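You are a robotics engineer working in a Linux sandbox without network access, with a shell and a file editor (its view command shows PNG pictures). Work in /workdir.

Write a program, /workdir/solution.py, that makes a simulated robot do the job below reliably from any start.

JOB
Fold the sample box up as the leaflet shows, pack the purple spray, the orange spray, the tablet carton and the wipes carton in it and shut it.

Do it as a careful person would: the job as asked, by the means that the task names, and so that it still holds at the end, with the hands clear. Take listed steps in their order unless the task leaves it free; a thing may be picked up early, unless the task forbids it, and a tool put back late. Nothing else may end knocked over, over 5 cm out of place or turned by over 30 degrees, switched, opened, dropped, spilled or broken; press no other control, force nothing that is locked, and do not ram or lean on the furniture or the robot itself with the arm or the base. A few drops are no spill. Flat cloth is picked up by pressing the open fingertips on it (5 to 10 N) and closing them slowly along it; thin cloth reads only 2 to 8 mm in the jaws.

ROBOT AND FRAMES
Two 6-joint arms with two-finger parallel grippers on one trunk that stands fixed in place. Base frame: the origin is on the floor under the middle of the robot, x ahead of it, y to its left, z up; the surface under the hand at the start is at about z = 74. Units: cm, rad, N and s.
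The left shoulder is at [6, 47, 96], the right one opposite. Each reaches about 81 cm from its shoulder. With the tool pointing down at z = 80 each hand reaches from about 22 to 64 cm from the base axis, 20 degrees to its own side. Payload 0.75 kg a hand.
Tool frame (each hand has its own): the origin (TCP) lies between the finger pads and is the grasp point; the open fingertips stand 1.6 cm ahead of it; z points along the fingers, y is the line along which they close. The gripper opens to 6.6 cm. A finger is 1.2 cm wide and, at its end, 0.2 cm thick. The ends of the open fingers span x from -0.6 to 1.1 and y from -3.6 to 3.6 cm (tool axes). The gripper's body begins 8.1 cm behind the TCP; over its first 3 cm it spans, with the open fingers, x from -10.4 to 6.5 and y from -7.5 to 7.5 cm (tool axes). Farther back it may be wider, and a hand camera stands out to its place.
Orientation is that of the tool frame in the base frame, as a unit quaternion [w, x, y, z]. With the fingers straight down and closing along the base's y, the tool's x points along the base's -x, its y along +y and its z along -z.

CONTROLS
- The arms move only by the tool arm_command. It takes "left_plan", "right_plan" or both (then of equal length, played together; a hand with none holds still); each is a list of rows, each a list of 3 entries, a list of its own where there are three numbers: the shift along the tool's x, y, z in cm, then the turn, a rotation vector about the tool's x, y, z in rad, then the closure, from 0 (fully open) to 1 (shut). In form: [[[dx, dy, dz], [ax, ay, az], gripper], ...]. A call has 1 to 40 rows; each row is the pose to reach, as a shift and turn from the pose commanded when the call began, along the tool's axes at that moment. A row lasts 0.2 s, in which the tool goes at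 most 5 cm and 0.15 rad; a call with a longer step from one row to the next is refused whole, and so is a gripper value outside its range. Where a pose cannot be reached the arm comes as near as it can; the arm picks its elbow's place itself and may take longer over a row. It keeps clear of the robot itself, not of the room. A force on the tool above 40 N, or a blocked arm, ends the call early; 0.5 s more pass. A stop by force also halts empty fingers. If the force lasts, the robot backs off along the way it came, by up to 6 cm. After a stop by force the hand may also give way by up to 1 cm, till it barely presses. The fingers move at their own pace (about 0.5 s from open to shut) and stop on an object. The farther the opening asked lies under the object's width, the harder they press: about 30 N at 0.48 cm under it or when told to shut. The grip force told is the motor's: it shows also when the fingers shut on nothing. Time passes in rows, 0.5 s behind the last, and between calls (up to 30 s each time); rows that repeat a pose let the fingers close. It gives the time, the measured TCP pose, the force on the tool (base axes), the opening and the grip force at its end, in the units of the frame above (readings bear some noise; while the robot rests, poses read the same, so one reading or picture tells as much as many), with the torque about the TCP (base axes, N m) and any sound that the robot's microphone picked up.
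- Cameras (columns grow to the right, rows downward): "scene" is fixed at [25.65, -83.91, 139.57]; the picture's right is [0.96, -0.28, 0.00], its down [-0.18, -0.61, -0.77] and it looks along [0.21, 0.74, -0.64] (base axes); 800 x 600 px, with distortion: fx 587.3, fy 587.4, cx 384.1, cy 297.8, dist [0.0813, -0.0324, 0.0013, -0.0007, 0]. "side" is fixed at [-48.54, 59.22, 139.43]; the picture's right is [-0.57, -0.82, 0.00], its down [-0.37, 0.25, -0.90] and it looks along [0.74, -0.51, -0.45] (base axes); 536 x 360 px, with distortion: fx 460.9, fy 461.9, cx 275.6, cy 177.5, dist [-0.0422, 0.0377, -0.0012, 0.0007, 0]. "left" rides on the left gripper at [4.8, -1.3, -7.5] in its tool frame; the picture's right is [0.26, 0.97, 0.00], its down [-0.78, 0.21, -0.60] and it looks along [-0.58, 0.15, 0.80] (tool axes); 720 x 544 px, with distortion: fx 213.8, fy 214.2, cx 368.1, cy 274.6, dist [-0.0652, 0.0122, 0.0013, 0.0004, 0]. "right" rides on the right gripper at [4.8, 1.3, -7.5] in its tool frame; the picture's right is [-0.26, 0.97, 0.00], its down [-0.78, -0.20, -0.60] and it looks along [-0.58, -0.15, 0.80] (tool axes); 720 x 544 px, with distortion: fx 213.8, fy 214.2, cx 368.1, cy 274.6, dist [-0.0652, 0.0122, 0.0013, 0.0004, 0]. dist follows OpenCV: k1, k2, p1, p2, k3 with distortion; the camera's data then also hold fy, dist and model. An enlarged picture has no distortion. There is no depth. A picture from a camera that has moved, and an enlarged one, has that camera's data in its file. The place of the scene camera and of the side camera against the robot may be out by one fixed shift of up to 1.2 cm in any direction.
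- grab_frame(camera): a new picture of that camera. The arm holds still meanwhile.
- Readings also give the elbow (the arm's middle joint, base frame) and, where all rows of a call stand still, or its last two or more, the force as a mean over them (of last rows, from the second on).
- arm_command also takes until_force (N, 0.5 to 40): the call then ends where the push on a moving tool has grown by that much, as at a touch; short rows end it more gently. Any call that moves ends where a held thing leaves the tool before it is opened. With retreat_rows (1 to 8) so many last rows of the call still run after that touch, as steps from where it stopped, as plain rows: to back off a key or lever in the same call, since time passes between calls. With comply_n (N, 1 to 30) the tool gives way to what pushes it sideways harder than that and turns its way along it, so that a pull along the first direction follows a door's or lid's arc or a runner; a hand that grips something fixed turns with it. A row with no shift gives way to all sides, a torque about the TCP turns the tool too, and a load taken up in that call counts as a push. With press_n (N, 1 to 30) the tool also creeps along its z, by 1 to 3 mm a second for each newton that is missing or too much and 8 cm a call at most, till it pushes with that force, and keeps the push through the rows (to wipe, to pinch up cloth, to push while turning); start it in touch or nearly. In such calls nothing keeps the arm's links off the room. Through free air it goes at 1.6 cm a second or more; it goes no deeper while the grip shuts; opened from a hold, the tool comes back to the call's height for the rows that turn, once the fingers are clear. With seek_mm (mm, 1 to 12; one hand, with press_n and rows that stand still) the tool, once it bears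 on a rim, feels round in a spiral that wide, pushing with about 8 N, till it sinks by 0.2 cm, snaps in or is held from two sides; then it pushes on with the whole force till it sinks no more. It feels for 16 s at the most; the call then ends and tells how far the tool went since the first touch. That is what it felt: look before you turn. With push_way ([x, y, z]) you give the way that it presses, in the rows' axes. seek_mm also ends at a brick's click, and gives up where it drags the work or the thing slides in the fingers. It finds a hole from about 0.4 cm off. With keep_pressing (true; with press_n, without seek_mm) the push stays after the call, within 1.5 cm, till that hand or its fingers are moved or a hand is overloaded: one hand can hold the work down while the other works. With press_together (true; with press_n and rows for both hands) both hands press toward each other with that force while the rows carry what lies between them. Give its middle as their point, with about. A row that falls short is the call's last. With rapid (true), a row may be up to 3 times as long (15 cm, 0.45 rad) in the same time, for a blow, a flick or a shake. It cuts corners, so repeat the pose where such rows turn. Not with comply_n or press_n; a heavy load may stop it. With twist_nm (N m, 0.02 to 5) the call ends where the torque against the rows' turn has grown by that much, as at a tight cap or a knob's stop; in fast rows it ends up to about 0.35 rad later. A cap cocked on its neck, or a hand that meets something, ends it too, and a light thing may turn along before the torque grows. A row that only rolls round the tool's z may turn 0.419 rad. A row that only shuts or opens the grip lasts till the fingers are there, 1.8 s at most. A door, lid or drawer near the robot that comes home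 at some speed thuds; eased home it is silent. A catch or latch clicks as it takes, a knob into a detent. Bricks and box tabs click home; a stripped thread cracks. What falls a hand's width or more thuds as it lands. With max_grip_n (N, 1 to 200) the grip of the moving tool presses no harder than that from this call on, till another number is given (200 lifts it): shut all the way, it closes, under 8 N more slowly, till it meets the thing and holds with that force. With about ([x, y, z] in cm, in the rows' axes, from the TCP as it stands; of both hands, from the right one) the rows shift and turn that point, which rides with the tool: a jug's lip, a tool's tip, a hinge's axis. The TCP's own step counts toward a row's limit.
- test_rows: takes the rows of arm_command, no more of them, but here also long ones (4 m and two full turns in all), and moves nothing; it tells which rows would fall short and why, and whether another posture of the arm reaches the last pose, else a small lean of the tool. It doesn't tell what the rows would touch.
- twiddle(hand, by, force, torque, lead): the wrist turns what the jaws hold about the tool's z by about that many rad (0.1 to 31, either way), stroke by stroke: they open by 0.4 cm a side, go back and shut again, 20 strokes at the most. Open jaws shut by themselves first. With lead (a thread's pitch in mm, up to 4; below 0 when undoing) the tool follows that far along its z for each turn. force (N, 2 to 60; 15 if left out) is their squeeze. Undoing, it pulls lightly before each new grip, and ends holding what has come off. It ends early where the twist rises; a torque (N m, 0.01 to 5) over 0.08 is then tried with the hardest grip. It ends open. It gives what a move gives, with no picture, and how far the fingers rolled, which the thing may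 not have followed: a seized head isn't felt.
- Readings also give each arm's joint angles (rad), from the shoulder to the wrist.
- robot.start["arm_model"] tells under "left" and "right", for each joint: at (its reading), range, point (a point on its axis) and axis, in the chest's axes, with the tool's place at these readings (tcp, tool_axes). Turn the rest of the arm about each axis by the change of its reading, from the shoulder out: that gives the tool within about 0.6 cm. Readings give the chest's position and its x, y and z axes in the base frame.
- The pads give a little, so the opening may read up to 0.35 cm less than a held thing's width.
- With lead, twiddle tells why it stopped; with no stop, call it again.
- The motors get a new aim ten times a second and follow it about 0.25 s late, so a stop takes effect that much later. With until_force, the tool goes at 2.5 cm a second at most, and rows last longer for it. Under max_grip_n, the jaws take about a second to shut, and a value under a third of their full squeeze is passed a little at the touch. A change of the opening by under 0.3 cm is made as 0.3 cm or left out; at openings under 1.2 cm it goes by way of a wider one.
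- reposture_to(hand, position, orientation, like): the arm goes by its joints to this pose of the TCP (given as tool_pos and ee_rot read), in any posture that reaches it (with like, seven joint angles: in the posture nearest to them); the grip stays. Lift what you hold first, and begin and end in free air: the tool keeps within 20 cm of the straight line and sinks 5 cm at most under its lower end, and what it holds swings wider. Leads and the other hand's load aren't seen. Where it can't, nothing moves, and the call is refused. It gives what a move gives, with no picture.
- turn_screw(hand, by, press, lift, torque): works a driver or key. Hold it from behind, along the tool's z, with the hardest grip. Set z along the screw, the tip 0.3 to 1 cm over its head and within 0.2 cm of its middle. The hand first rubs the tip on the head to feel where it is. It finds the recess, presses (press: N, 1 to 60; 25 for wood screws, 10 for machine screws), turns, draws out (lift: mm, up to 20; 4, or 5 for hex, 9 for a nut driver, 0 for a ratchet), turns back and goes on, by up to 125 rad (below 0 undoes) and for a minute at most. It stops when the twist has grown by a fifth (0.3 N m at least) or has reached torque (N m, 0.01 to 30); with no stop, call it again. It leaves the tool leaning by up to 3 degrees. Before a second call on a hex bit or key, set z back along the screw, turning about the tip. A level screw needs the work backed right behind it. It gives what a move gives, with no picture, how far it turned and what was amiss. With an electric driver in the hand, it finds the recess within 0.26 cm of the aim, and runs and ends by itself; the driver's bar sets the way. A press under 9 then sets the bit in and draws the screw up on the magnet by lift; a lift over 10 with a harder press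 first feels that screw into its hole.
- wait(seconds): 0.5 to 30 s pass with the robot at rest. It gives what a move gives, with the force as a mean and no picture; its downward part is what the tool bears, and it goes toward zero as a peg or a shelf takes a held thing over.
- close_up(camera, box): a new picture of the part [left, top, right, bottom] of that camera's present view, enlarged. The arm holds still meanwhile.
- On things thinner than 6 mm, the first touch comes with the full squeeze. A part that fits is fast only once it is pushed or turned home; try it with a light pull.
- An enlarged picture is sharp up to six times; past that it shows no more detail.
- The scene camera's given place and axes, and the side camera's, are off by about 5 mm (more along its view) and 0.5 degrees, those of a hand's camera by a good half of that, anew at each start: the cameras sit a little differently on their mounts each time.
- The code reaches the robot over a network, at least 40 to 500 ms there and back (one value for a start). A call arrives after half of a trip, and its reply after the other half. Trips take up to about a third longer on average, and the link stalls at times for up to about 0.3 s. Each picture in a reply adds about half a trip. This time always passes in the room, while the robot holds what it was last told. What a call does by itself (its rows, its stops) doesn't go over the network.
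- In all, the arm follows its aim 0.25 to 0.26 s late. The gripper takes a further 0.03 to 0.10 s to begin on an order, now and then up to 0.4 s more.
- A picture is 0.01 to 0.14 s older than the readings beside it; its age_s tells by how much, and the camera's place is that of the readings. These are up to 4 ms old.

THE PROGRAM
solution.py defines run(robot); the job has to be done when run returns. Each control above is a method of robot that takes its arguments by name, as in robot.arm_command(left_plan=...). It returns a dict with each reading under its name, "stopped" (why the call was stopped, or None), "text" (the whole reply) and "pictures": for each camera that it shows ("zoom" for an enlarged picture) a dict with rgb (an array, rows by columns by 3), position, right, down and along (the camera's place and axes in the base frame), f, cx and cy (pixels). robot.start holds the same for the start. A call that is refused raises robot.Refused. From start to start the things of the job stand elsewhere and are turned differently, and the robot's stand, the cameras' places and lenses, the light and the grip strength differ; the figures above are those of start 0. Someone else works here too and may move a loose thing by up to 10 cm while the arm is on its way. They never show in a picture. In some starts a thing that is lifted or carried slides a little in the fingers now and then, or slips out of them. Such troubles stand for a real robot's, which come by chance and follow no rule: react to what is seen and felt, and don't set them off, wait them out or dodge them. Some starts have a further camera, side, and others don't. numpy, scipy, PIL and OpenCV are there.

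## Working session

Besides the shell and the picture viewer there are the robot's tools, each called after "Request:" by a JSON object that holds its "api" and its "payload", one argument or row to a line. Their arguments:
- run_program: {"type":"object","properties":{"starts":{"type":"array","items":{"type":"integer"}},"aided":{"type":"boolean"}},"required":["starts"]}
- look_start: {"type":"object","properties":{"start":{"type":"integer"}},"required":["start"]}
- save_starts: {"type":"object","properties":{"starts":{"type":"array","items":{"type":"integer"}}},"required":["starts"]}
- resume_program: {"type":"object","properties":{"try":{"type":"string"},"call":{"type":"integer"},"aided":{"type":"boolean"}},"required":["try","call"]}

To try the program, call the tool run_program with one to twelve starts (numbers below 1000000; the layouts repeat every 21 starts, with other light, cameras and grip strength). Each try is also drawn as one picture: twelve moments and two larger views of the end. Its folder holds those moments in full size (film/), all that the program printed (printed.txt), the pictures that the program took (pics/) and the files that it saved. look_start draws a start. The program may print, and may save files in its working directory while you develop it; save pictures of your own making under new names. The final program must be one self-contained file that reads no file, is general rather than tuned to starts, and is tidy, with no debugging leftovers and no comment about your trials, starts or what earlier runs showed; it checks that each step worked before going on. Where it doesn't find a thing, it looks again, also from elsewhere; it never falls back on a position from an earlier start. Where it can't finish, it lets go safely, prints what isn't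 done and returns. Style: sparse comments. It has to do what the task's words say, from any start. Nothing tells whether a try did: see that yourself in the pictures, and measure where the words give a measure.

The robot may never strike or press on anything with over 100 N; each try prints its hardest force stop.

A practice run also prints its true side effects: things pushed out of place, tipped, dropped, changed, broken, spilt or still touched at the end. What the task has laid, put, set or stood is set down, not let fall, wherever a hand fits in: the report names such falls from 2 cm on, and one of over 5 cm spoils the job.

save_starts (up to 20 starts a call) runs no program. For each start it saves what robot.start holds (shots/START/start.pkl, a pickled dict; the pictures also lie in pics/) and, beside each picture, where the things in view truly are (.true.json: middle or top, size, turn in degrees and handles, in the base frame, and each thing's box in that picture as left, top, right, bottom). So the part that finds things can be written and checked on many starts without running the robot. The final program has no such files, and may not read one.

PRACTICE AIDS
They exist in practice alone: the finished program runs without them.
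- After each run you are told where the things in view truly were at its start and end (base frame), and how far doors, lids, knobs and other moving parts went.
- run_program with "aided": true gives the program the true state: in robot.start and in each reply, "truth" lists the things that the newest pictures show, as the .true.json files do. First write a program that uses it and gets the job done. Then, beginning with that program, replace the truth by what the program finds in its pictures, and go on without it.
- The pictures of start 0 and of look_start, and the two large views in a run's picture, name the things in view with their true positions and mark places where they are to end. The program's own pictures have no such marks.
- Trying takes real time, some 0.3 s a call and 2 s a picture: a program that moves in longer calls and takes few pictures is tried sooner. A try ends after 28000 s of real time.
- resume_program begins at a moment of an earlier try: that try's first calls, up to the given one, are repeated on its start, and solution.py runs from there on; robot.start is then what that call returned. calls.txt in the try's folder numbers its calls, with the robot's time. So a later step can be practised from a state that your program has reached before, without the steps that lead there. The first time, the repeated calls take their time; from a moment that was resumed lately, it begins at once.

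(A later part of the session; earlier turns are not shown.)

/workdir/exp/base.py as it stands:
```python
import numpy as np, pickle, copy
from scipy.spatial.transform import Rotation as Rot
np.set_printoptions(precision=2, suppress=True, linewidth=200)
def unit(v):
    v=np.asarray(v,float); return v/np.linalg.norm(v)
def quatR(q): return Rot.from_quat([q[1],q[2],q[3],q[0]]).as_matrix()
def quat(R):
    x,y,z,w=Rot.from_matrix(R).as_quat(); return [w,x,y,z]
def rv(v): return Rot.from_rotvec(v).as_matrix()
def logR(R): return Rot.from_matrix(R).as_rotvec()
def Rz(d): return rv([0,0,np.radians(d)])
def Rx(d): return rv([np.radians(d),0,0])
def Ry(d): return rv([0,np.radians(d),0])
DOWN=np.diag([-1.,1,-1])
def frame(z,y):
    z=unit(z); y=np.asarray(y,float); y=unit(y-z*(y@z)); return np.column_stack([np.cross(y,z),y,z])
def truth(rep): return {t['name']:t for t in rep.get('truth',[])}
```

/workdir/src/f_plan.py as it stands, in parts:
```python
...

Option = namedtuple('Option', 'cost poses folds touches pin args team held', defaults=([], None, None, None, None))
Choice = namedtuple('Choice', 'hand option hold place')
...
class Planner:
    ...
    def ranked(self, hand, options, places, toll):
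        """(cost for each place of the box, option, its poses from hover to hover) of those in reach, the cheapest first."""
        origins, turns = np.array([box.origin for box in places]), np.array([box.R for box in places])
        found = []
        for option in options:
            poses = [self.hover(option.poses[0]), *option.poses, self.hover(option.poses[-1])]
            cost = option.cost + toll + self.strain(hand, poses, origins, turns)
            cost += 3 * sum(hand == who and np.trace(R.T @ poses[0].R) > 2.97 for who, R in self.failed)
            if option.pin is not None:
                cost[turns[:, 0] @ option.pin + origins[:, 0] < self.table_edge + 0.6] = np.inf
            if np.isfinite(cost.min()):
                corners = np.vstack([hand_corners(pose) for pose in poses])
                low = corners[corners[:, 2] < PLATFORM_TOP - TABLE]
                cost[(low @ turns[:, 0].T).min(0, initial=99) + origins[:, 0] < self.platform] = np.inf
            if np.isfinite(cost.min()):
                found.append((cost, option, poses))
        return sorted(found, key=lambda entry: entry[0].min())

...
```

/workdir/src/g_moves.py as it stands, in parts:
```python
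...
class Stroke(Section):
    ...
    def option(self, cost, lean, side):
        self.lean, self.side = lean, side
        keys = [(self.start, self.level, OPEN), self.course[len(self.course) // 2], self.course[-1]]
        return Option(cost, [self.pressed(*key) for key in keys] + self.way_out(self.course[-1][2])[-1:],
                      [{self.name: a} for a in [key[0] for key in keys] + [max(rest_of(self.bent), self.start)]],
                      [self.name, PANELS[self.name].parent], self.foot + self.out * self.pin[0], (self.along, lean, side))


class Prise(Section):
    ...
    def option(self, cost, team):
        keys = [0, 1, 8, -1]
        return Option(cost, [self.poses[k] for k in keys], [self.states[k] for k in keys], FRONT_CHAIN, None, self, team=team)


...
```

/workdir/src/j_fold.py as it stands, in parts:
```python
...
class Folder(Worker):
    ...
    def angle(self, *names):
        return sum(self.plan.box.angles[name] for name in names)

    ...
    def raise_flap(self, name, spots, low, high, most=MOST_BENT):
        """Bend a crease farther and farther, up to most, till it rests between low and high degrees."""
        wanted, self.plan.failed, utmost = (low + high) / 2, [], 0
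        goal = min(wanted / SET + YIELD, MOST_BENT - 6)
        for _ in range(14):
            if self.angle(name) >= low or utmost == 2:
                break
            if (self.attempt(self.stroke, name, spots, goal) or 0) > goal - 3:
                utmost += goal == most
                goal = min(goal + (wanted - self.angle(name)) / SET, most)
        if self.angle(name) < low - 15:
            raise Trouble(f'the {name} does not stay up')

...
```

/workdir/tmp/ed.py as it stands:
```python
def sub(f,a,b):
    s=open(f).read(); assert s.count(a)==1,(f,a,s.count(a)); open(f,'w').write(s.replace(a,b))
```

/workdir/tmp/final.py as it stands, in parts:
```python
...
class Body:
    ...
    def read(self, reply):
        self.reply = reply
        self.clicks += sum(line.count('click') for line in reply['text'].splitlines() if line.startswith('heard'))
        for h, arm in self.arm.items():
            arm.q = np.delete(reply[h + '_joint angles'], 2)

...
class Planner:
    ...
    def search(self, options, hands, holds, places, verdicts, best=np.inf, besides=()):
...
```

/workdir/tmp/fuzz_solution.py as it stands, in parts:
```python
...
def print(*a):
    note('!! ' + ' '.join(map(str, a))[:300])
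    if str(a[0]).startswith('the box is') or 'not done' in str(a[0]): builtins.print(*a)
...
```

```bash
cd /workdir; grep -n "failed\|\.chosen\|Option(" src/*.py; cat src/k_pack.py src/l_job.py
```

```text
src/f_plan.py:53:        self.caution, self.failed, self.barred, self.nudge = 0.0, [], [], dict.fromkeys(HANDS, 0.0)
src/f_plan.py:136:            cost += 3 * sum(hand == who and np.trace(R.T @ poses[0].R) > 2.97 for who, R in self.failed)
src/g_moves.py:104:        return Option(cost, [self.pressed(*key) for key in keys] + self.way_out(self.course[-1][2])[-1:],
src/g_moves.py:125:        return Option(cost, [self.poses[k] for k in keys], [self.states[k] for k in keys], FRONT_CHAIN, None, self, team=team)
src/g_moves.py:172:        return Option(cost, [self.poses[k] for k in keys], [self.states[k] for k in keys],
src/g_moves.py:197:        return Option(cost, [self.poses[k]._replace(w=2.5 * (k in (0, 10))) for k in keys], [self.states[k] for k in keys],
src/g_moves.py:230:        return Option(cost, [self.first] + [self.pose(a) for a in keys] + [self.behind(0.2)],
src/g_moves.py:256:        return Option(cost, [self.rim, self.ready, self.catch[0], self.pose(*self.keys[-1]), self.on_lid(180, 10)],
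src/g_moves.py:289:        return [Option(cost, poses, [{self.ear: angle} for angle in angles], touches, None, self)] * bool(gap > 0.6)
src/g_moves.py:294:    return [Option((lean / 40) ** 2 + 0.2 * rank, [standing(np.array([*spot, CARD]), R)._replace(push=-UP * HOLD_FORCE)]
src/g_moves.py:305:        found.append(Option((lean / 40) ** 2 + along / 10, [pose] * len(folds), folds, [name], top))
src/g_moves.py:316:        found.append(Option((lean / 30) ** 2, [pose, shifted(pose, UP * 3)], [{}], cut.chain, team=mark))
src/i_work.py:4:    """What folding and packing have in common: getting ready, pressing, moving the box and getting over a failed move."""
src/i_work.py:8:        self.chosen, self.worked = (HANDS[1], DOWN), []
src/i_work.py:26:            before, self.chosen = self.plan.box, (choice.hand, choice.option.poses[0].R)
src/i_work.py:50:            self.plan.failed.append(self.chosen)
src/i_work.py:51:            for hand in (self.chosen[0], other(self.chosen[0])):
src/i_work.py:53:            self.see(self.chosen[0])
src/i_work.py:56:        self.plan.failed = []
src/i_work.py:127:            Option((lean / 30) ** 2, [standing(UP * CARD, about(UP, spin) @ about(EY, lean) @ DOWN, 5.0)._replace(push=-UP * 9)], [{}])
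src/i_work.py:134:        start, self.chosen = option.poses[0], (hand, option.poses[0].R)
src/j_fold.py:21:        dip, go = (-3.0, -3.7, -2.3)[len(self.plan.failed) % 3], self.plan.go
src/j_fold.py:34:            self.plan.failed.append(self.chosen)
src/j_fold.py:60:        wanted, self.plan.failed, utmost = (low + high) / 2, [], 0
src/j_fold.py:98:        self.plan.failed, sweeps = [], 0
src/k_pack.py:55:        return [Option(cost + 4 * max(0.55 - gap, 0), poses, [{}] * len(poses), WALLS, **more)] * bool(gap > least)
src/k_pack.py:82:        reaches = [[Option((lean / 13) ** 2, [standing(np.array([0, -5.7, 0.85]), R)], [{}]) for lean, R in attitudes((0, 12, 24))]]
src/k_pack.py:83:        reaches += [[Option((lean / 35) ** 2, [standing(np.array([x, 3.4, 0.85]), about(UP, spin) @ about(EY, lean) @ DOWN, 5.0)], [{}])
src/k_pack.py:161:        self.chosen = (hand, ready.R)
src/k_pack.py:194:            self.chosen = (hand, option.poses[0].R)
src/k_pack.py:237:        pose, self.chosen = option.poses[0], (hand, option.poses[0].R)
src/k_pack.py:275:        self.plan.failed, fallen = [], False
src/k_pack.py:280:                self.get_clear(self.chosen[0])
src/k_pack.py:284:            elif self.check(kind, self.chosen[0]) and not fallen:
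# ---------------------------------------------------------------- packing

Grip = namedtuple('Grip', 'spin lean along width')
WALLS = ['floor'] + SIDES + FORE_EARS + REAR_EARS + FRONT_CHAIN
ROLLS = (0, 10, -10, 20, -20)
WIDER, STOPOVER, SLOT = 0.55, 20, (8.2, 7.3, 6.95)


class Packer(Worker):
    def __init__(self, eyes):
        super().__init__(eyes)
        self.held = None

    def within(self, item, across, back, front):
        X, Y, _ = self.plan.box.local(item.points()).T
        return np.abs(X).max() < across and Y.min() > -back and Y.max() < front

    def stowed(self, item):
        """Whether it lies in the box, clear of where the lid's wings and flap go."""
        return self.within(item, 8.8, 9.2, 6.6)

    def others(self, kind):
        return [item for item in [*self.plan.goods.values(), *self.plan.contents()] if item.kind != kind]

    def neighbours(self, kind):
        """Points of the other goods, in the box's frame."""
        return self.plan.box.local(np.vstack([NOTHING] + [item.points() for item in self.others(kind)]))

    def slots(self, kind):
        """(cost, item) for free places in the box: sprays across its back, cartons before them."""
        box, others = self.plan.box, self.others(kind)
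        if Item(kind, 0, 0, 0).round:
            places = [(2 * (y + 5.7) + 0.1 * abs(x), x, y, yaw)
                      for x, y, yaw in itertools.product((0, -1.6, 1.6), np.arange(-5.7, 3.5, 0.25), (0, 180))]
        else:
            xs = (-4.8, -3.7, 3.7, 4.8) + (0,) * (len(self.plan.packed) > 2)
            places = [(0.6 * abs(y - 3.4) + 0.4 * abs(abs(x) - 3.7), x, y, yaw)
                      for x, y, yaw in itertools.product(xs, np.arange(4.4, -5.5, -0.25), range(0, 360, 90))]
        slots = [(cost, Item(kind, *box.world((x, y, 0))[:2], box.yaw + yaw)) for cost, x, y, yaw in sorted(places)]
        return [(cost, item) for cost, item in slots
                if self.within(item, *SLOT) and not any(item.meets(one, 0.2) for one in others)]

    def stopovers(self, kind):
        """(cost, item) for free places on the table, from where a thing can be taken with a better grip."""
        box, rest = self.plan.box, np.vstack(list(self.eyes.rest.values()))
        taken = cKDTree(np.vstack([self.neighbours(kind), box.points(), box.local(rest)])[:, :2])
        return [(STOPOVER + 0.1 * abs(x - 42), Item(kind, x, y, yaw))
                for x, y in itertools.product((41, 44, 38, 47, 50, 53, 56), np.arange(-6, rest[:, 1].max(initial=15) - 3, 3))
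                if taken.query(box.local((x, y, 0))[:2])[0] > 6.5 for yaw in range(0, 360, 30)]

    def priced(self, cost, poses, around, least=0.05, **more):
        """An option for poses that are given in the room, if the fingers stay clear of the points around."""
        poses = [self.plan.box.local_pose(pose) for pose in poses]
        gap = hand_gap(poses[-1], around[np.linalg.norm(around - poses[-1].p, axis=1) < 18])
        return [Option(cost + 4 * max(0.55 - gap, 0), poses, [{}] * len(poses), WALLS, **more)] * bool(gap > least)

    def surroundings(self, kind):
        walls = self.plan.box.points(WALLS[1:])
        return np.vstack([self.neighbours(kind), walls])

    def best(self, hand, options, far=WORK_X):
        """(cost, option) for the cheapest of the options that the hand can do."""
        plan = self.plan
        for cost, option, poses in plan.ranked(hand, options, [plan.box], 0):
            if plan.clears_box(option) and all(plan.in_room(hand_corners(pose), far) for pose in plan.box.poses(poses)):
                return cost[0], option
        return np.inf, None

    def placing(self, hand, grip, slots, around):
        """(cost, option) for the best way to set down what is held with that grip."""
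        options, tried = [], {}
        for cost, item in slots:
            for roll in ROLLS if item.round else (0,):
                if tried.setdefault((item.yaw, roll), 0) < 9 and cosd(roll) * cosd(grip.lean) > cosd(51):
                    found = self.priced(cost + (roll / 20) ** 2, [item.grasp(grip, WIDER, roll)], around, args=item)
                    options += found
                    tried[item.yaw, roll] += len(found)
        return self.best(hand, options)

    def place_box(self, kind):
        """Move the box to where it can be shut and packed, with this kind and with the later ones."""
        reaches = [[Option((lean / 13) ** 2, [standing(np.array([0, -5.7, 0.85]), R)], [{}]) for lean, R in attitudes((0, 12, 24))]]
        reaches += [[Option((lean / 35) ** 2, [standing(np.array([x, 3.4, 0.85]), about(UP, spin) @ about(EY, lean) @ DOWN, 5.0)], [{}])
                     for spin in (90, 270) for lean in LEANS[:5]] for x in (-4.2, 3.7)]
        around = self.surroundings(kind)
        grips = [Grip(spin, lean, 0, kind.size[spin == 0]) for spin in (0, 90)[:1 + (kind.grasp == 0)] for lean in LEANS[:5]]
        puts = (put for _, item in self.slots(kind) for grip in grips for put in self.priced(0, [item.grasp(grip, WIDER)], around))
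        reaches.append([put._replace(cost=0) for put in itertools.islice(puts, 60)])
        self.eyes.watch_goods()
        self.plan.barred = []
        for _ in range(4):
            place = self.plan.choose(self.pushes(), ['right'], self.tucks(), besides=reaches).place
            if place is self.plan.box:
                break
            self.drag(place)

    @staticmethod
    def approach(item, grip, roll):
        """The pose from which the thing is looked at and the one, with open fingers, in which it is taken."""
        pose = item.grasp(grip, 2.2, roll)
        return [lifted(shifted(pose, -pose.R[:, 2] * 8), TABLE + 6), pose]

    def picking(self, item):
        """The hand, and the option for it, with which a thing is best taken and then set down."""
        around, slots, found = self.surroundings(item.kind), self.slots(item.kind), []
        far = max(WORK_X, item.points()[:, 0].max() + 1.5)
        spins, shifts = ((0, 180), (0,)) if item.round else (range(0, 360, 90), (0, -1.2, 1.2))
        for hand, spin, lean, along in itertools.product(HANDS, spins, LEANS + (46, -46, 50, -50), shifts):
            grip, options = Grip(spin, lean, along, item.kind.size[spin % 180 == 0]), []
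            for roll in ROLLS:
                cost = ((lean / 35) ** 2 + 8 * (abs(lean) > 46) + abs(along) / 2 + 5 * (grip.width > 5)
                        + roll ** 2 / (10 if item.round else 40))
                options += self.priced(cost, self.approach(item, grip, roll), around, args=(grip, roll))
            cost, option = self.best(hand, options, far)
            found += [(cost, hand, option)] * bool(option)
        best = (np.inf, None, None)
        for cost, hand, option in sorted(found, key=lambda entry: entry[0]):
            if cost < best[0]:
                more = self.placing(hand, option.args[0], slots, around)[0]
                if more == np.inf and cost + STOPOVER < best[0]:
                    more = self.placing(hand, option.args[0], self.stopovers(item.kind), around)[0]
                best = min(best, (cost + more, hand, option), key=lambda entry: entry[0])
        return best[1:]

    def drawing(self, arm, item):
        """Joint readings that put the shut fingertips on a far carton, and the slant of a pull that won't tip it."""
        out, around = unit((item.origin - arm.base) * [1, 1, 0]), self.plan.box.world(self.neighbours(item.kind))
        height, found = item.kind.size[2], []
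        pulls = {slant: -about(UP, slant) @ out for slant in (0, 40, -40, 60, -60, 70, -70)}
        pulls = {slant: way for slant, way in pulls.items() if not slant or min(item.y, 14) < item.y + 6 * way[1] < 27}

        def inside(offset):
            return (np.divide(item.kind.size[:2], 2) - np.abs(offset @ about(UP, item.yaw))[:2]).min()

        for along, spin, lean in itertools.product(np.arange(-2.8, 0.7, 0.1), range(0, 360, 90), np.arange(30, 56, 0.5)):
            R = about(np.cross(out, UP), lean) @ about(UP, spin) @ frame(-UP, out)
            pose = tip_pose(item.origin + UP * (height - CARD) + out * along, R, 0.0)
            q = arm.solve(pose.p, pose.R)
            if (arm.slack(q) > 0.012 and inside(out * along) > 0.3 and hand_gap(pose, around) > 0.4
                    and (HOUSING_POINTS @ R[2]).min() + pose.p[2] > TABLE + 1):
                cost = abs(q[5]) / 20 - 6 * min(arm.slack(q), 0.06) - q[2] / 2
                found += [(cost - 2 * min(inside(out * along + way * 0.8 * height), 0.6) - cosd(slant), slant, tuple(q))
                          for slant, way in pulls.items()]
        if item.round or not found:
            raise Trouble(f'no hand can take the {item.kind.name}')
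        return np.array(min(found)[2]), min(found)[1]

    def draw_near(self, item, hand=HANDS[0]):
        """Slide a carton that is too far off to be taken under the fingertips; the elbow stands still meanwhile."""
        plan, arm = self.plan, self.body.arm[hand]
        start, slant = self.drawing(arm, item)

        def joints(drawn, height):
            q = start + drawn * np.array([arm.sign[0] * -sind(slant) / 72, 0, 0, 0, cosd(slant) / 14, 0])
            for _ in range(4):
                p, R = arm.place(q)
                q[1] += ((finger_corners(0) @ R[2]).min() + p[2] - TABLE - item.kind.size[2] - height) / 72
            return q

        ready = Pose(*arm.place(np.r_[start[0], 0.75, 1.35, start[3], 0.55, start[5]]), 0.0)
        self.chosen = (hand, ready.R)
        plan.make_way(hand, ready)
        plan.travel(hand, ready)
        for _ in range(2):
            plan.by_turns(hand, joints(0.7, 5), 0.0)
            item = spot([self.eyes.view(hand)], item.kind) or item
            start, slant = self.drawing(arm, item)
            note(f'draw {np.degrees(start)} {slant}', item=item) #DEBUG
        plan.by_turns(hand, joints(0.4, 3), 0.0)
        self.body.rezero(hand)
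        keys = [(0, height, 0) for height in (2, 1, 0.4)] + [(0, 0, 3)] * 3 + [(drawn, 0, 5) for drawn in np.arange(0.4, 6.1, 0.4)]
        self.body.move({hand: [Pose(*arm.place(joints(*key)), 0.0, -UP * force) for *key, force in keys]})
        note(f'  drawn {self.too_high(hand):.2f} {self.astray(hand)} {self.body.reply["left_force"]}') #DEBUG
        self.body.move({hand: [Pose(*arm.place(joints(6, height)), 0.0) for height in (1, 3, 5, 7)]})
        plan.by_turns(hand, arm.solve(ready.p, ready.R), OPEN)
        arm.trail = []

    @staticmethod
    def near(item, seen, distance):
        """seen, turned like item, if it is as good as the same."""
        if seen:
            turned = wrap(seen.yaw - item.yaw, 360 if item.round else 180)
            if np.hypot(seen.x - item.x, seen.y - item.y) < distance and abs(turned) < 14:
                return seen._replace(yaw=item.yaw + turned)

    def pick(self, kind):
        plan, go, local = self.plan, self.plan.go, self.plan.box.local_pose
        seen = self.eyes.locate(kind, HANDS[0])
        for _ in range(4):
            item = plan.goods[kind] = seen
            hand, option = self.picking(item)
            if not option:
                return self.draw_near(item)
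            self.chosen = (hand, option.poses[0].R)
            plan.park(other(hand))
            plan.come_over(hand, option.poses[0])
            go(hand, option.poses[:1], 3.0)
            seen = spot([self.eyes.view(hand)], kind)
            note(f'pick {hand} {kind.name} {option.args}', item=seen or item) #DEBUG
            if item := self.near(item, seen, 1.5):
                break
            seen = seen or self.eyes.locate(kind, hand)
        else:
            raise Trouble(f'the {kind.name} does not stay where it is')
        grip, roll = option.args
        above, pose = map(local, self.approach(item, grip, roll))
        self.body.arm[hand].trail = []
        go(hand, [above, shifted(pose, -pose.R[:, 2] * 2.5), pose], 1.5)
        seen = spot([self.eyes.view(hand)], kind)
        note(f'  between {bool(seen)}', item=seen or item) #DEBUG
        if not self.near(item, seen, 1.2):
            raise Stopped(f'the {kind.name} is not between the fingers')
        self.feel(hand, [shifted(pose, UP * (CARD - hand_corners(pose)[:, 2].min()))])
        go(hand, [pose] * 2 + [pose._replace(w=0.0)] * 6, max_grip_n=kind.squeeze)
        note(f'  gripped {self.body.opening(hand)} {self.body.squeeze(hand)}N {self.astray(hand)[:2]}', item=item) #DEBUG
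        if not self.has(hand, grip):
            go(hand, [pose] * 3)
            raise Stopped(f'the {kind.name} is not in the grip')
        taken, grip = self.body.pose(hand), grip._replace(along=grip.along + self.astray(hand) @ about(UP, item.yaw + grip.spin)[:, 0])
        self.held, self.body.load[hand] = (hand, grip, kind), (item.points() - taken.p) @ taken.R
        del plan.goods[kind]
        go(hand, [shifted(pose, UP * 1.5)], 0.7)
        self.body.arm[hand].trail = []

    def has(self, hand, grip):
        return -0.8 < self.body.opening(hand) - grip.width < 0.45

    def forget_load(self):
        self.held, self.body.load = None, {}

    def put(self, in_box=True):
        plan, (hand, grip, kind) = self.plan, self.held
        around = self.surroundings(kind)
        option = self.placing(hand, grip, self.slots(kind) * in_box, around)[1] or self.placing(hand, grip, self.stopovers(kind), around)[1]
        if not option:
            raise Trouble(f'there is no place for the {kind.name}')
        pose, self.chosen = option.poses[0], (hand, option.poses[0].R)
        # a carton is pushed back against the sprays, to leave room for the lid's flap
        back = max(plan.box.local(option.args.points())[:, 1].max() - 5.4, 0) * self.within(option.args, *SLOT)
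        plan.come_over(hand, pose)
        self.see(hand)
        plan.come_over(hand, pose)
        if not self.has(hand, grip):
            return
        note(f'put {plan.box.local(option.args.origin)} {wrap(option.args.yaw - plan.box.yaw):.0f} cost {option.cost:.1f} op {self.body.opening(hand)}', item=option.args) #DEBUG
        self.come_down(hand, pose)
        pose = shifted(pose, -EY * back)
        plan.go(hand, [shifted(pose, UP * 0.5)], step=0.4)
        off = self.astray(hand) @ plan.box.R
        pose = shifted(pose, -np.clip(off, -0.7, 0.7) * (np.abs(off) > 0.3))
        plan.go(hand, [shifted(pose, UP * 0.3), pose, pose._replace(push=-UP * 4)], step=0.4)
        note(f'  down {self.too_high(hand):.2f} off {off[:2]} {(self.astray(hand) @ plan.box.R)[:2]} op {self.body.opening(hand)}', item=option.args) #DEBUG
        if self.too_high(hand) > 1.5:
            raise Stopped(f'the {kind.name} has come down on something')
        self.forget_load()
        pose = pose._replace(w=min(self.body.opening(hand) + WIDER + 0.15, OPEN))
        self.body.arm[hand].want = self.body.arm[hand].want._replace(w=pose.w)
        plan.go(hand, [pose._replace(push=-UP * 2)] * 4 + [pose, shifted(pose, UP * 3)], step=0.8)
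        plan.go(hand, [lifted(pose, 9.0)._replace(w=OPEN)], 3.0, max_grip_n=200)
        self.body.arm[hand].trail = []

    def check(self, kind, hand):
        """Look where a thing lies; tells whether it is packed."""
        plan, item = self.plan, self.eyes.locate(kind, hand)
        plan.packed.pop(kind, None)
        plan.goods.pop(kind, None)
        if self.stowed(item):
            plan.packed[kind] = plan.box.local(item.origin), item.yaw - plan.box.yaw
        else:
            plan.goods[kind] = item
        note(f'  check {kind.name} {self.stowed(item)} {self.plan.box.local(item.origin)} {wrap(item.yaw - self.plan.box.yaw):.0f}', item=item) #DEBUG
        return kind in plan.packed

    def pack_one(self, kind):
        self.plan.failed, fallen = [], False
        for _ in range(16):
            if self.held and not self.has(*self.held[:2]):
                print(f'the {kind.name} has slipped out of the fingers')
                self.forget_load()
                self.get_clear(self.chosen[0])
                fallen = True
            elif self.held:
                self.attempt(self.put)
            elif self.check(kind, self.chosen[0]) and not fallen:
                return
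            else:
                fallen = False
                self.attempt(self.place_box, kind)
                self.attempt(self.pick, kind)
        raise Trouble(f'the {kind.name} is not packed')

    def pack(self):
        for kind in KINDS * 2:
            self.pack_one(kind)


# ---------------------------------------------------------------- the job

def give_up(packer):
    """Set down what is held and take both hands off the work."""
    try:
        if packer.held and packer.has(*packer.held[:2]):
            packer.put(in_box=False)
        for hand in HANDS if packer.plan.box else ():
            packer.get_clear(hand)
            packer.plan.park(hand)
    except Trouble as why:
        print(why)


def run(robot):
    eyes = Eyes(Planner(Body(robot)))
    folder, packer = Folder(eyes), Packer(eyes)
    steps = [('finding the box', eyes.survey), ('folding it', folder.fold), ('packing it', packer.pack), ('shutting it', folder.shut)]
    for index, (_, step) in enumerate(steps):
        try:
            step()
        except Exception as why:
            import traceback; note('CRASH ' + traceback.format_exc()) if not isinstance(why, Trouble) else 0 #DEBUG
            print(f"{why}; not done: {', '.join(name for name, _ in steps[index:])}")
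            return give_up(packer)
    print('the box is folded, packed and shut')
```

```bash
cd /workdir; cat > tmp/peelstat2.py <<'EOF'
import glob,re,numpy as np,collections
H=collections.defaultdict(list); D=collections.defaultdict(lambda:[0,0]); T=collections.defaultdict(list)
for f in sorted(glob.glob('runs/1[0-2]*_start*/log.txt')):
    L=open(f).read().split('\n'); edge=None; ang={}; fails=collections.Counter(); band={}; n=collections.Counter()
    for i,l in enumerate(L):
        m=re.search(r'surveyed .* edge ([\d.]+)',l)
        if m: edge=float(m.group(1))
        m=re.search(r'stroke (\w+) (side.|wing.|flap) \(([-\d.]+), ([-\d.]+), ([-\d.]+)\) plan (\d+) peak (\d+) dip ([-\d.]+)',l)
        if m and edge:
            name=m.group(2); before=ang.get(name,0); after=None; n[name]+=1
            for k in L[i+1:i+8]:
                if ' stroke ' in k: break
                q=re.search(r'look \d .*\| \(([-\d.]+),([-\d.]+),([-\d.]+)\).*'+re.escape(name)+r'=([-\d.]+)',k)
                if q: x,y,yaw,after=map(float,q.groups()); break
            if after is None: continue
            ang[name]=after
            if before<7:
                inband=False
                if name[-1]=='-':
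                    X,Y=(-14.4,0) if name[0]=='s' else (-13.1,-22)
                    Y+= float(m.group(3)); ex=x+X*np.cos(np.radians(yaw))-Y*np.sin(np.radians(yaw))-edge
                    inband=-1.3<ex<2.1
                band[name]=band.get(name) or inband
                if not inband:
                    for key in (('dip',name[:4],m.group(8)),('lean',name[:4],abs(int(m.group(4)))),('hand',name,m.group(1))):
                        D[key][0]+=after>=7; D[key][1]+=1
                if after<7: fails[name]+=1
    for name in band:
        H[name,bool(band[name])].append(fails[name]); T[name].append((n[name],f.split('/')[1]))
for k in sorted(H): print(k, sorted(collections.Counter(H[k]).items()))
for k in sorted(D): print(k,D[k])
for k in T: print(k,sorted(T[k])[-4:])
EOF
python3 tmp/peelstat2.py
```

```text
('flap', False) [(0, 64), (1, 1)]
('side+', False) [(0, 47), (1, 12), (2, 6), (4, 1), (5, 1)]
('side-', False) [(0, 31), (1, 3), (2, 2), (3, 2), (5, 1)]
('side-', True) [(0, 15), (1, 6), (2, 4), (3, 3)]
('wing+', False) [(0, 57), (1, 8)]
('wing-', False) [(0, 40), (2, 1)]
('wing-', True) [(0, 12), (1, 5), (2, 6), (3, 1)]
('dip', 'flap', '-3.0') [65, 66]
('dip', 'side', '-2.3') [13, 19]
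('dip', 'side', '-3.0') [90, 121]
('dip', 'side', '-3.7') [12, 28]
('dip', 'wing', '-2.3') [8, 8]
('dip', 'wing', '-3.0') [102, 111]
('dip', 'wing', '-3.7') [5, 6]
('hand', 'flap', 'right') [65, 66]
('hand', 'side+', 'left') [8, 20]
('hand', 'side+', 'right') [59, 80]
('hand', 'side-', 'right') [48, 68]
('hand', 'wing+', 'right') [65, 73]
('hand', 'wing-', 'right') [50, 52]
('lean', 'flap', 0) [65, 66]
('lean', 'side', 0) [76, 96]
('lean', 'side', 12) [34, 57]
('lean', 'side', 24) [5, 15]
('lean', 'wing', 0) [47, 48]
('lean', 'wing', 12) [68, 77]
side+ [(9, '122_start110'), (10, '113_start90'), (11, '104_start61'), (12, '113_start82')]
side- [(11, '112_start72'), (11, '114_start99'), (11, '122_start102'), (14, '103_start53')]
wing+ [(5, '113_start89'), (5, '114_start93'), (5, '114_start95'), (5, '122_start110')]
wing- [(6, '103_start53'), (6, '114_start95'), (6, '122_start112'), (7, '122_start105')]
flap [(3, '122_start111'), (3, '122_start112'), (4, '113_start81'), (4, '114_start95')]
```

```bash
cd /workdir; cat > tmp/e124.py <<'EOF'
from ed import sub
sub('src/f_plan.py', "Option = namedtuple('Option', 'cost poses folds touches pin args team held', defaults=([], None, None, None, None))",
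 "Option = namedtuple('Option', 'cost poses folds touches pin args team held edge', defaults=([], None, None, None, None, None))")
sub('src/f_plan.py', """                cost[turns[:, 0] @ option.pin + origins[:, 0] < self.table_edge + 0.6] = np.inf
""", """                cost[turns[:, 0] @ option.pin + origins[:, 0] < self.table_edge + 0.6] = np.inf
            if option.edge is not None:
                # a fingertip does not get under a flat flap whose edge lies along the table's
                cost += 5 * (np.abs(turns[:, 0] @ option.edge + origins[:, 0] - self.table_edge - 0.4) < 1.7 + 0.25 * len(self.failed))
""")
sub('src/g_moves.py', """self.foot + self.out * self.pin[0], (self.along, lean, side))
""", """self.foot + self.out * self.pin[0], (self.along, lean, side),
                      edge=self.foot + self.out * self.lengths[0] if self.flat else None)
""")
sub('src/j_fold.py', "        for _ in range(14):\n            if self.angle(name) >= low", "        for _ in range(20):\n            if self.angle(name) >= low")
EOF
PYTHONPATH=tmp python3 tmp/e124.py; ./b.sh; cat mocks.sh
```

```text
#!/bin/bash
cd /workdir; echo "$@" | tr ' ' '\n' | OMP_NUM_THREADS=1 OPENBLAS_NUM_THREADS=1 xargs -P 2 -I{} sh -c 'echo "{}: $(python3 mock.py {} 2>&1 | tail -3 | cut -c1-150 | tr "\n" " ") drags $(grep -c " drag " /tmp/mk/{}/log.txt) puts $(grep -c " put " /tmp/mk/{}/log.txt) !! $(grep -c "!!" /tmp/mk/{}/log.txt)"'
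```

View /workdir/runs/123_start114/film.png

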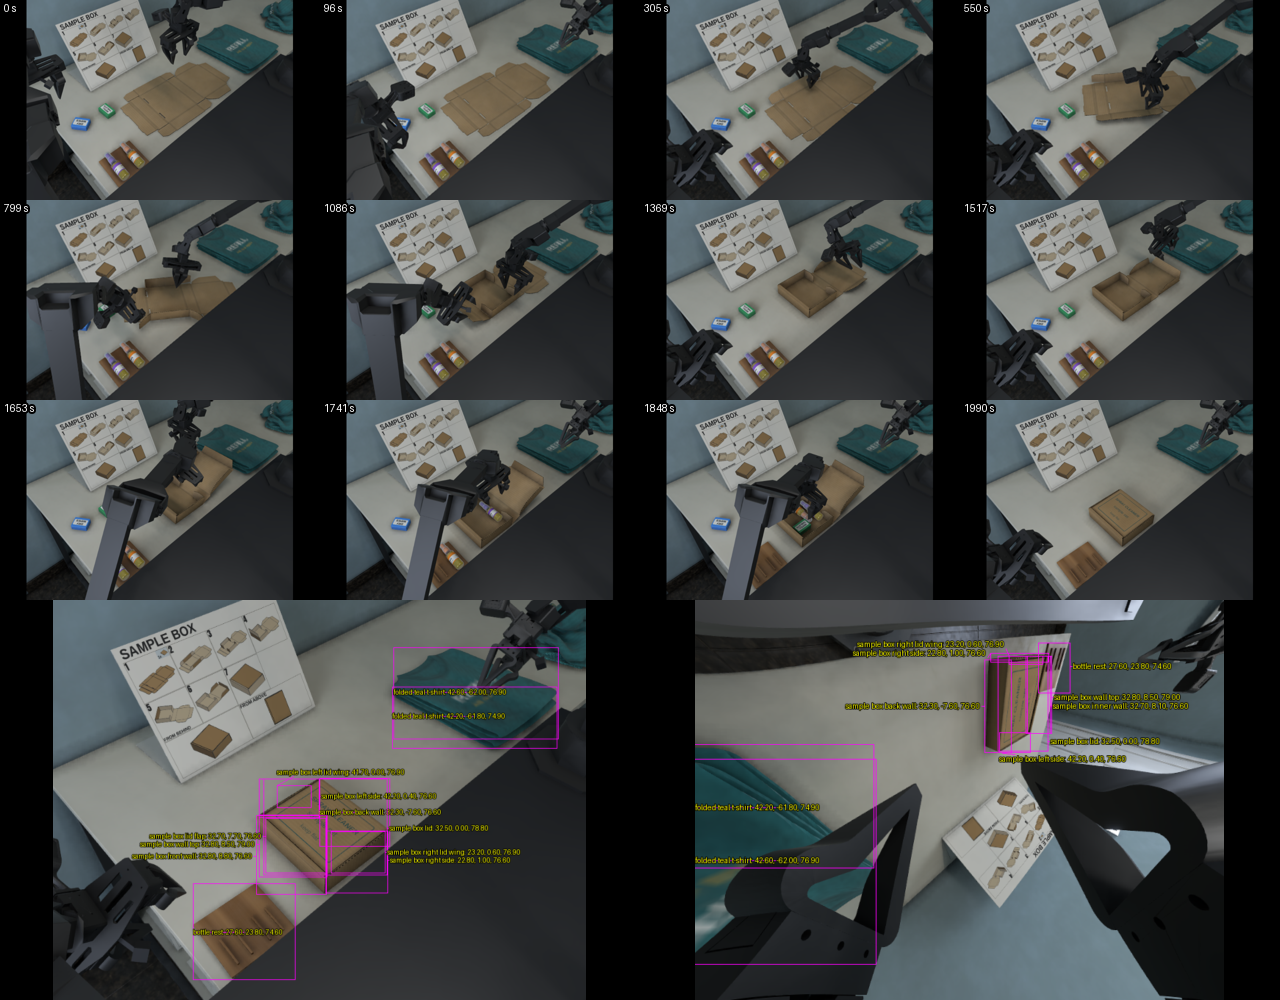

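```bash
cd /workdir; cat > tmp/ends.py <<'EOF'
import sys,glob,cv2,numpy as np
ims=[]
for d in sorted(glob.glob(f'runs/{sys.argv[1]}_start*')):
    f=sorted(glob.glob(d+'/film/*.png'))[-1]
    im=cv2.resize(cv2.imread(f),(400,290)); cv2.putText(im,d.split('/')[1],(5,18),0,0.6,(0,0,255),2); ims.append(im)
while len(ims)%4: ims.append(0*ims[0])
cv2.imwrite('tmp/ends.png',np.vstack([np.hstack(ims[i:i+4]) for i in range(0,len(ims),4)]))
EOF
python3 tmp/ends.py 123; time ./mocks.sh 0 1 2 3 4 5 6 7 8 9 10 11 12 13
```

```text
1: the box is folded, packed and shut mock ok 1586.9999999999984 626  drags 7 puts 4 !! 1
0: the box is folded, packed and shut mock ok 1573.5999999999995 618  drags 6 puts 4 !! 1
2: the box is folded, packed and shut mock ok 1517.7999999999986 600  drags 5 puts 4 !! 1
3: the box is folded, packed and shut mock ok 1593.5999999999988 631  drags 8 puts 4 !! 1
4: the box is folded, packed and shut mock ok 1523.1999999999998 614  drags 6 puts 4 !! 1
5: the box is folded, packed and shut mock ok 1646.2000000000003 651  drags 8 puts 4 !! 1
7: the box is folded, packed and shut mock ok 1533.9999999999986 608  drags 5 puts 4 !! 1
6: the box is folded, packed and shut mock ok 1725.1999999999985 671  drags 10 puts 4 !! 1
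8: the box is folded, packed and shut mock ok 1542.9999999999984 607  drags 6 puts 4 !! 1
9: the box is folded, packed and shut mock ok 1590.7999999999988 631  drags 7 puts 4 !! 1
10: the box is folded, packed and shut mock ok 1644.3999999999996 648  drags 8 puts 4 !! 1
11: the box is folded, packed and shut mock ok 1678.5999999999983 665  drags 11 puts 4 !! 1
12: the box is folded, packed and shut mock ok 1642.1999999999987 647  drags 10 puts 4 !! 1
13: the box is folded, packed and shut mock ok 1612.9999999999989 630  drags 7 puts 4 !! 1
real	3m29.573s
user	6m43.453s
sys	0m1.110s
```

View /workdir/tmp/ends.png

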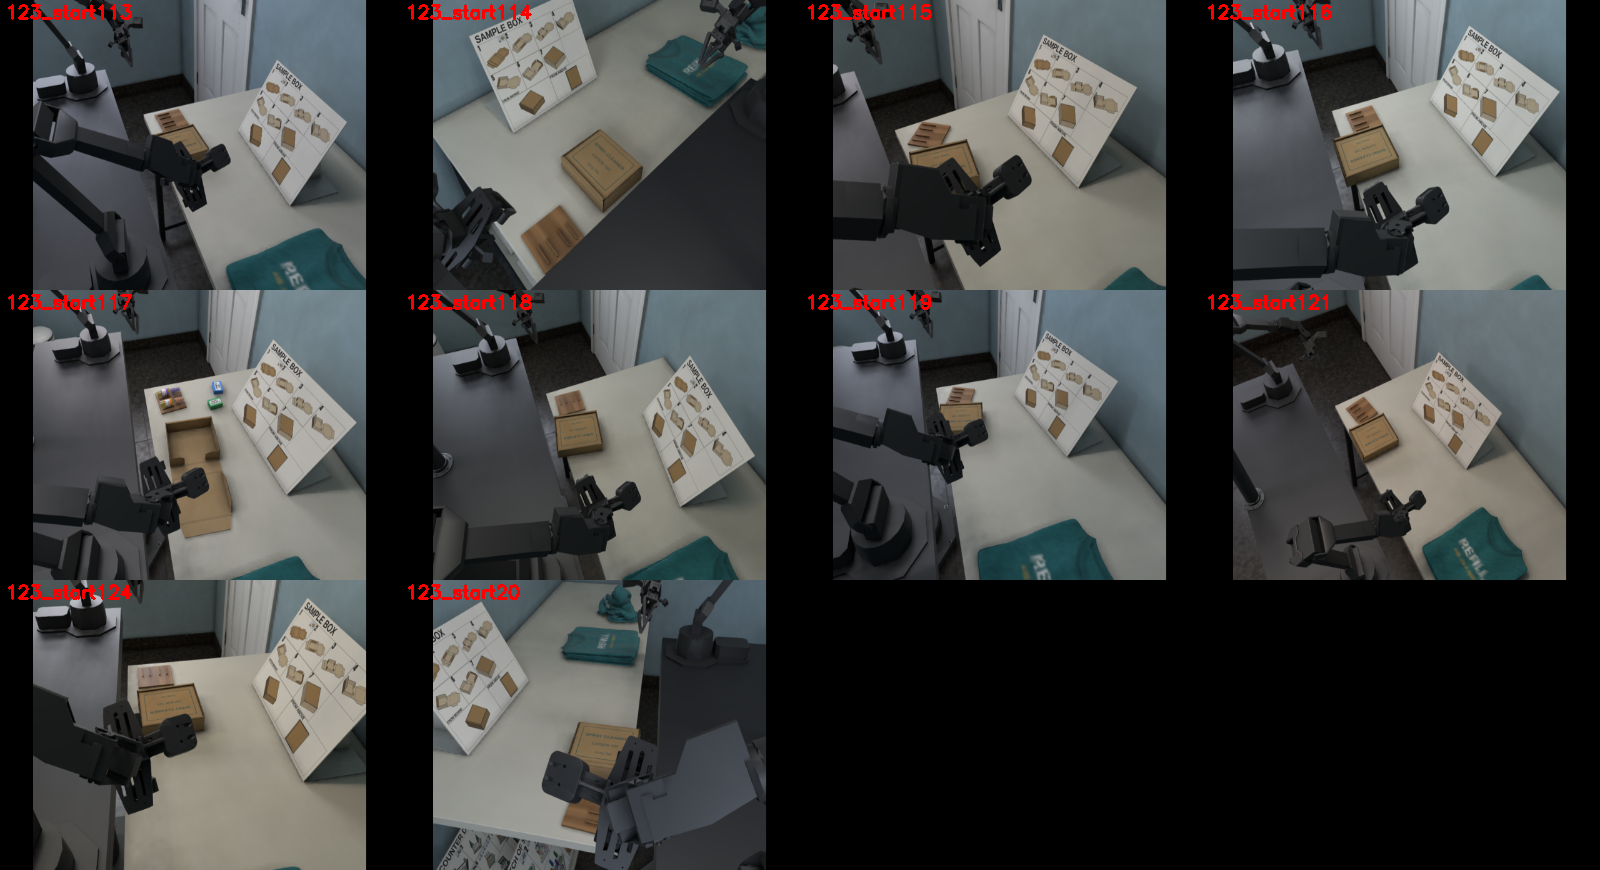

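```bash
cd /workdir; for n in 6 11 12; do echo "== $n"; grep -E " drag | stroke | sweep | prise | roll | lift | push | pick " /tmp/mk/$n/log.txt | awk '{ if ($3=="drag") printf "[drag %s] ", $6; else printf "%s ", $3 ($3=="stroke"? ":"$5:"") } END{print ""}'; done; grep -n "edge" mock.py | head
```

```text
== 6
[drag (35.9,-10.4,15)] stroke:side+ stroke:side+ stroke:side+ stroke:side+ stroke:side+ [drag (37.8,-13.7,-24)] stroke:side- stroke:side- stroke:side- stroke:side- stroke:side- stroke:side- [drag (35.4,-10.5,0)] sweep [drag (35.3,-10.7,-24)] sweep sweep [drag (35.6,-10.7,12)] sweep prise [drag (37.6,-10.6,0)] roll roll roll stroke:wing+ stroke:wing+ stroke:wing+ stroke:wing+ [drag (44.9,-4.8,-24)] stroke:wing- [drag (46.8,-4.8,-24)] stroke:wing- stroke:wing- stroke:flap stroke:flap stroke:flap [drag (40.9,-10.2,-23)] lift [drag (35.0,1.8,0)] pick pick pick pick push 
== 11
[drag (32.0,-14.4,26)] stroke:side+ stroke:side+ stroke:side+ stroke:side+ stroke:side+ stroke:side+ [drag (38.4,-14.6,36)] stroke:side- stroke:side- stroke:side- stroke:side- [drag (35.9,-14.7,0)] stroke:side- [drag (31.8,-11.8,-0)] sweep [drag (34.0,-11.8,-12)] sweep sweep [drag (34.1,-11.8,12)] sweep [drag (34.0,-14.5,12)] prise [drag (37.9,-11.5,0)] roll roll roll stroke:wing+ stroke:wing+ stroke:wing+ [drag (42.1,-5.2,0)] stroke:wing- stroke:wing- stroke:wing- stroke:flap stroke:flap stroke:flap [drag (40.2,-2.5,1)] lift [drag (32.0,-2.5,-12)] pick pick pick pick push 
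== 12
[drag (31.3,-13.0,14)] stroke:side+ stroke:side+ stroke:side+ stroke:side+ stroke:side+ [drag (39.1,-12.7,24)] stroke:side- stroke:side- stroke:side- stroke:side- [drag (39.0,-12.8,-12)] stroke:side- [drag (32.9,-12.6,12)] sweep [drag (33.1,-12.8,-12)] sweep sweep [drag (33.0,-13.0,24)] sweep prise [drag (36.8,-10.0,0)] roll roll roll stroke:wing+ stroke:wing+ stroke:wing+ [drag (45.1,-4.8,-12)] stroke:wing- stroke:wing- stroke:wing- stroke:flap stroke:flap stroke:flap [drag (37.5,-10.1,-12)] lift [drag (31.6,-1.2,-12)] pick pick pick pick push 
10:        s.items={}; s.chaos=float(os.environ.get('CHAOS',0)); s.noise=1; np.random.seed(n+int(os.environ.get('SEED',0))); s.edge=[25,25,30,24.5,30,30,30,25,30,20,25,25,25,25,25,20,30,25,20,20][n]; s.start['truth']=list(T.values()); s.T=[]; s.t=0; s.K={h:Kin(h) for h in('left','right')}; s.calls=0
```

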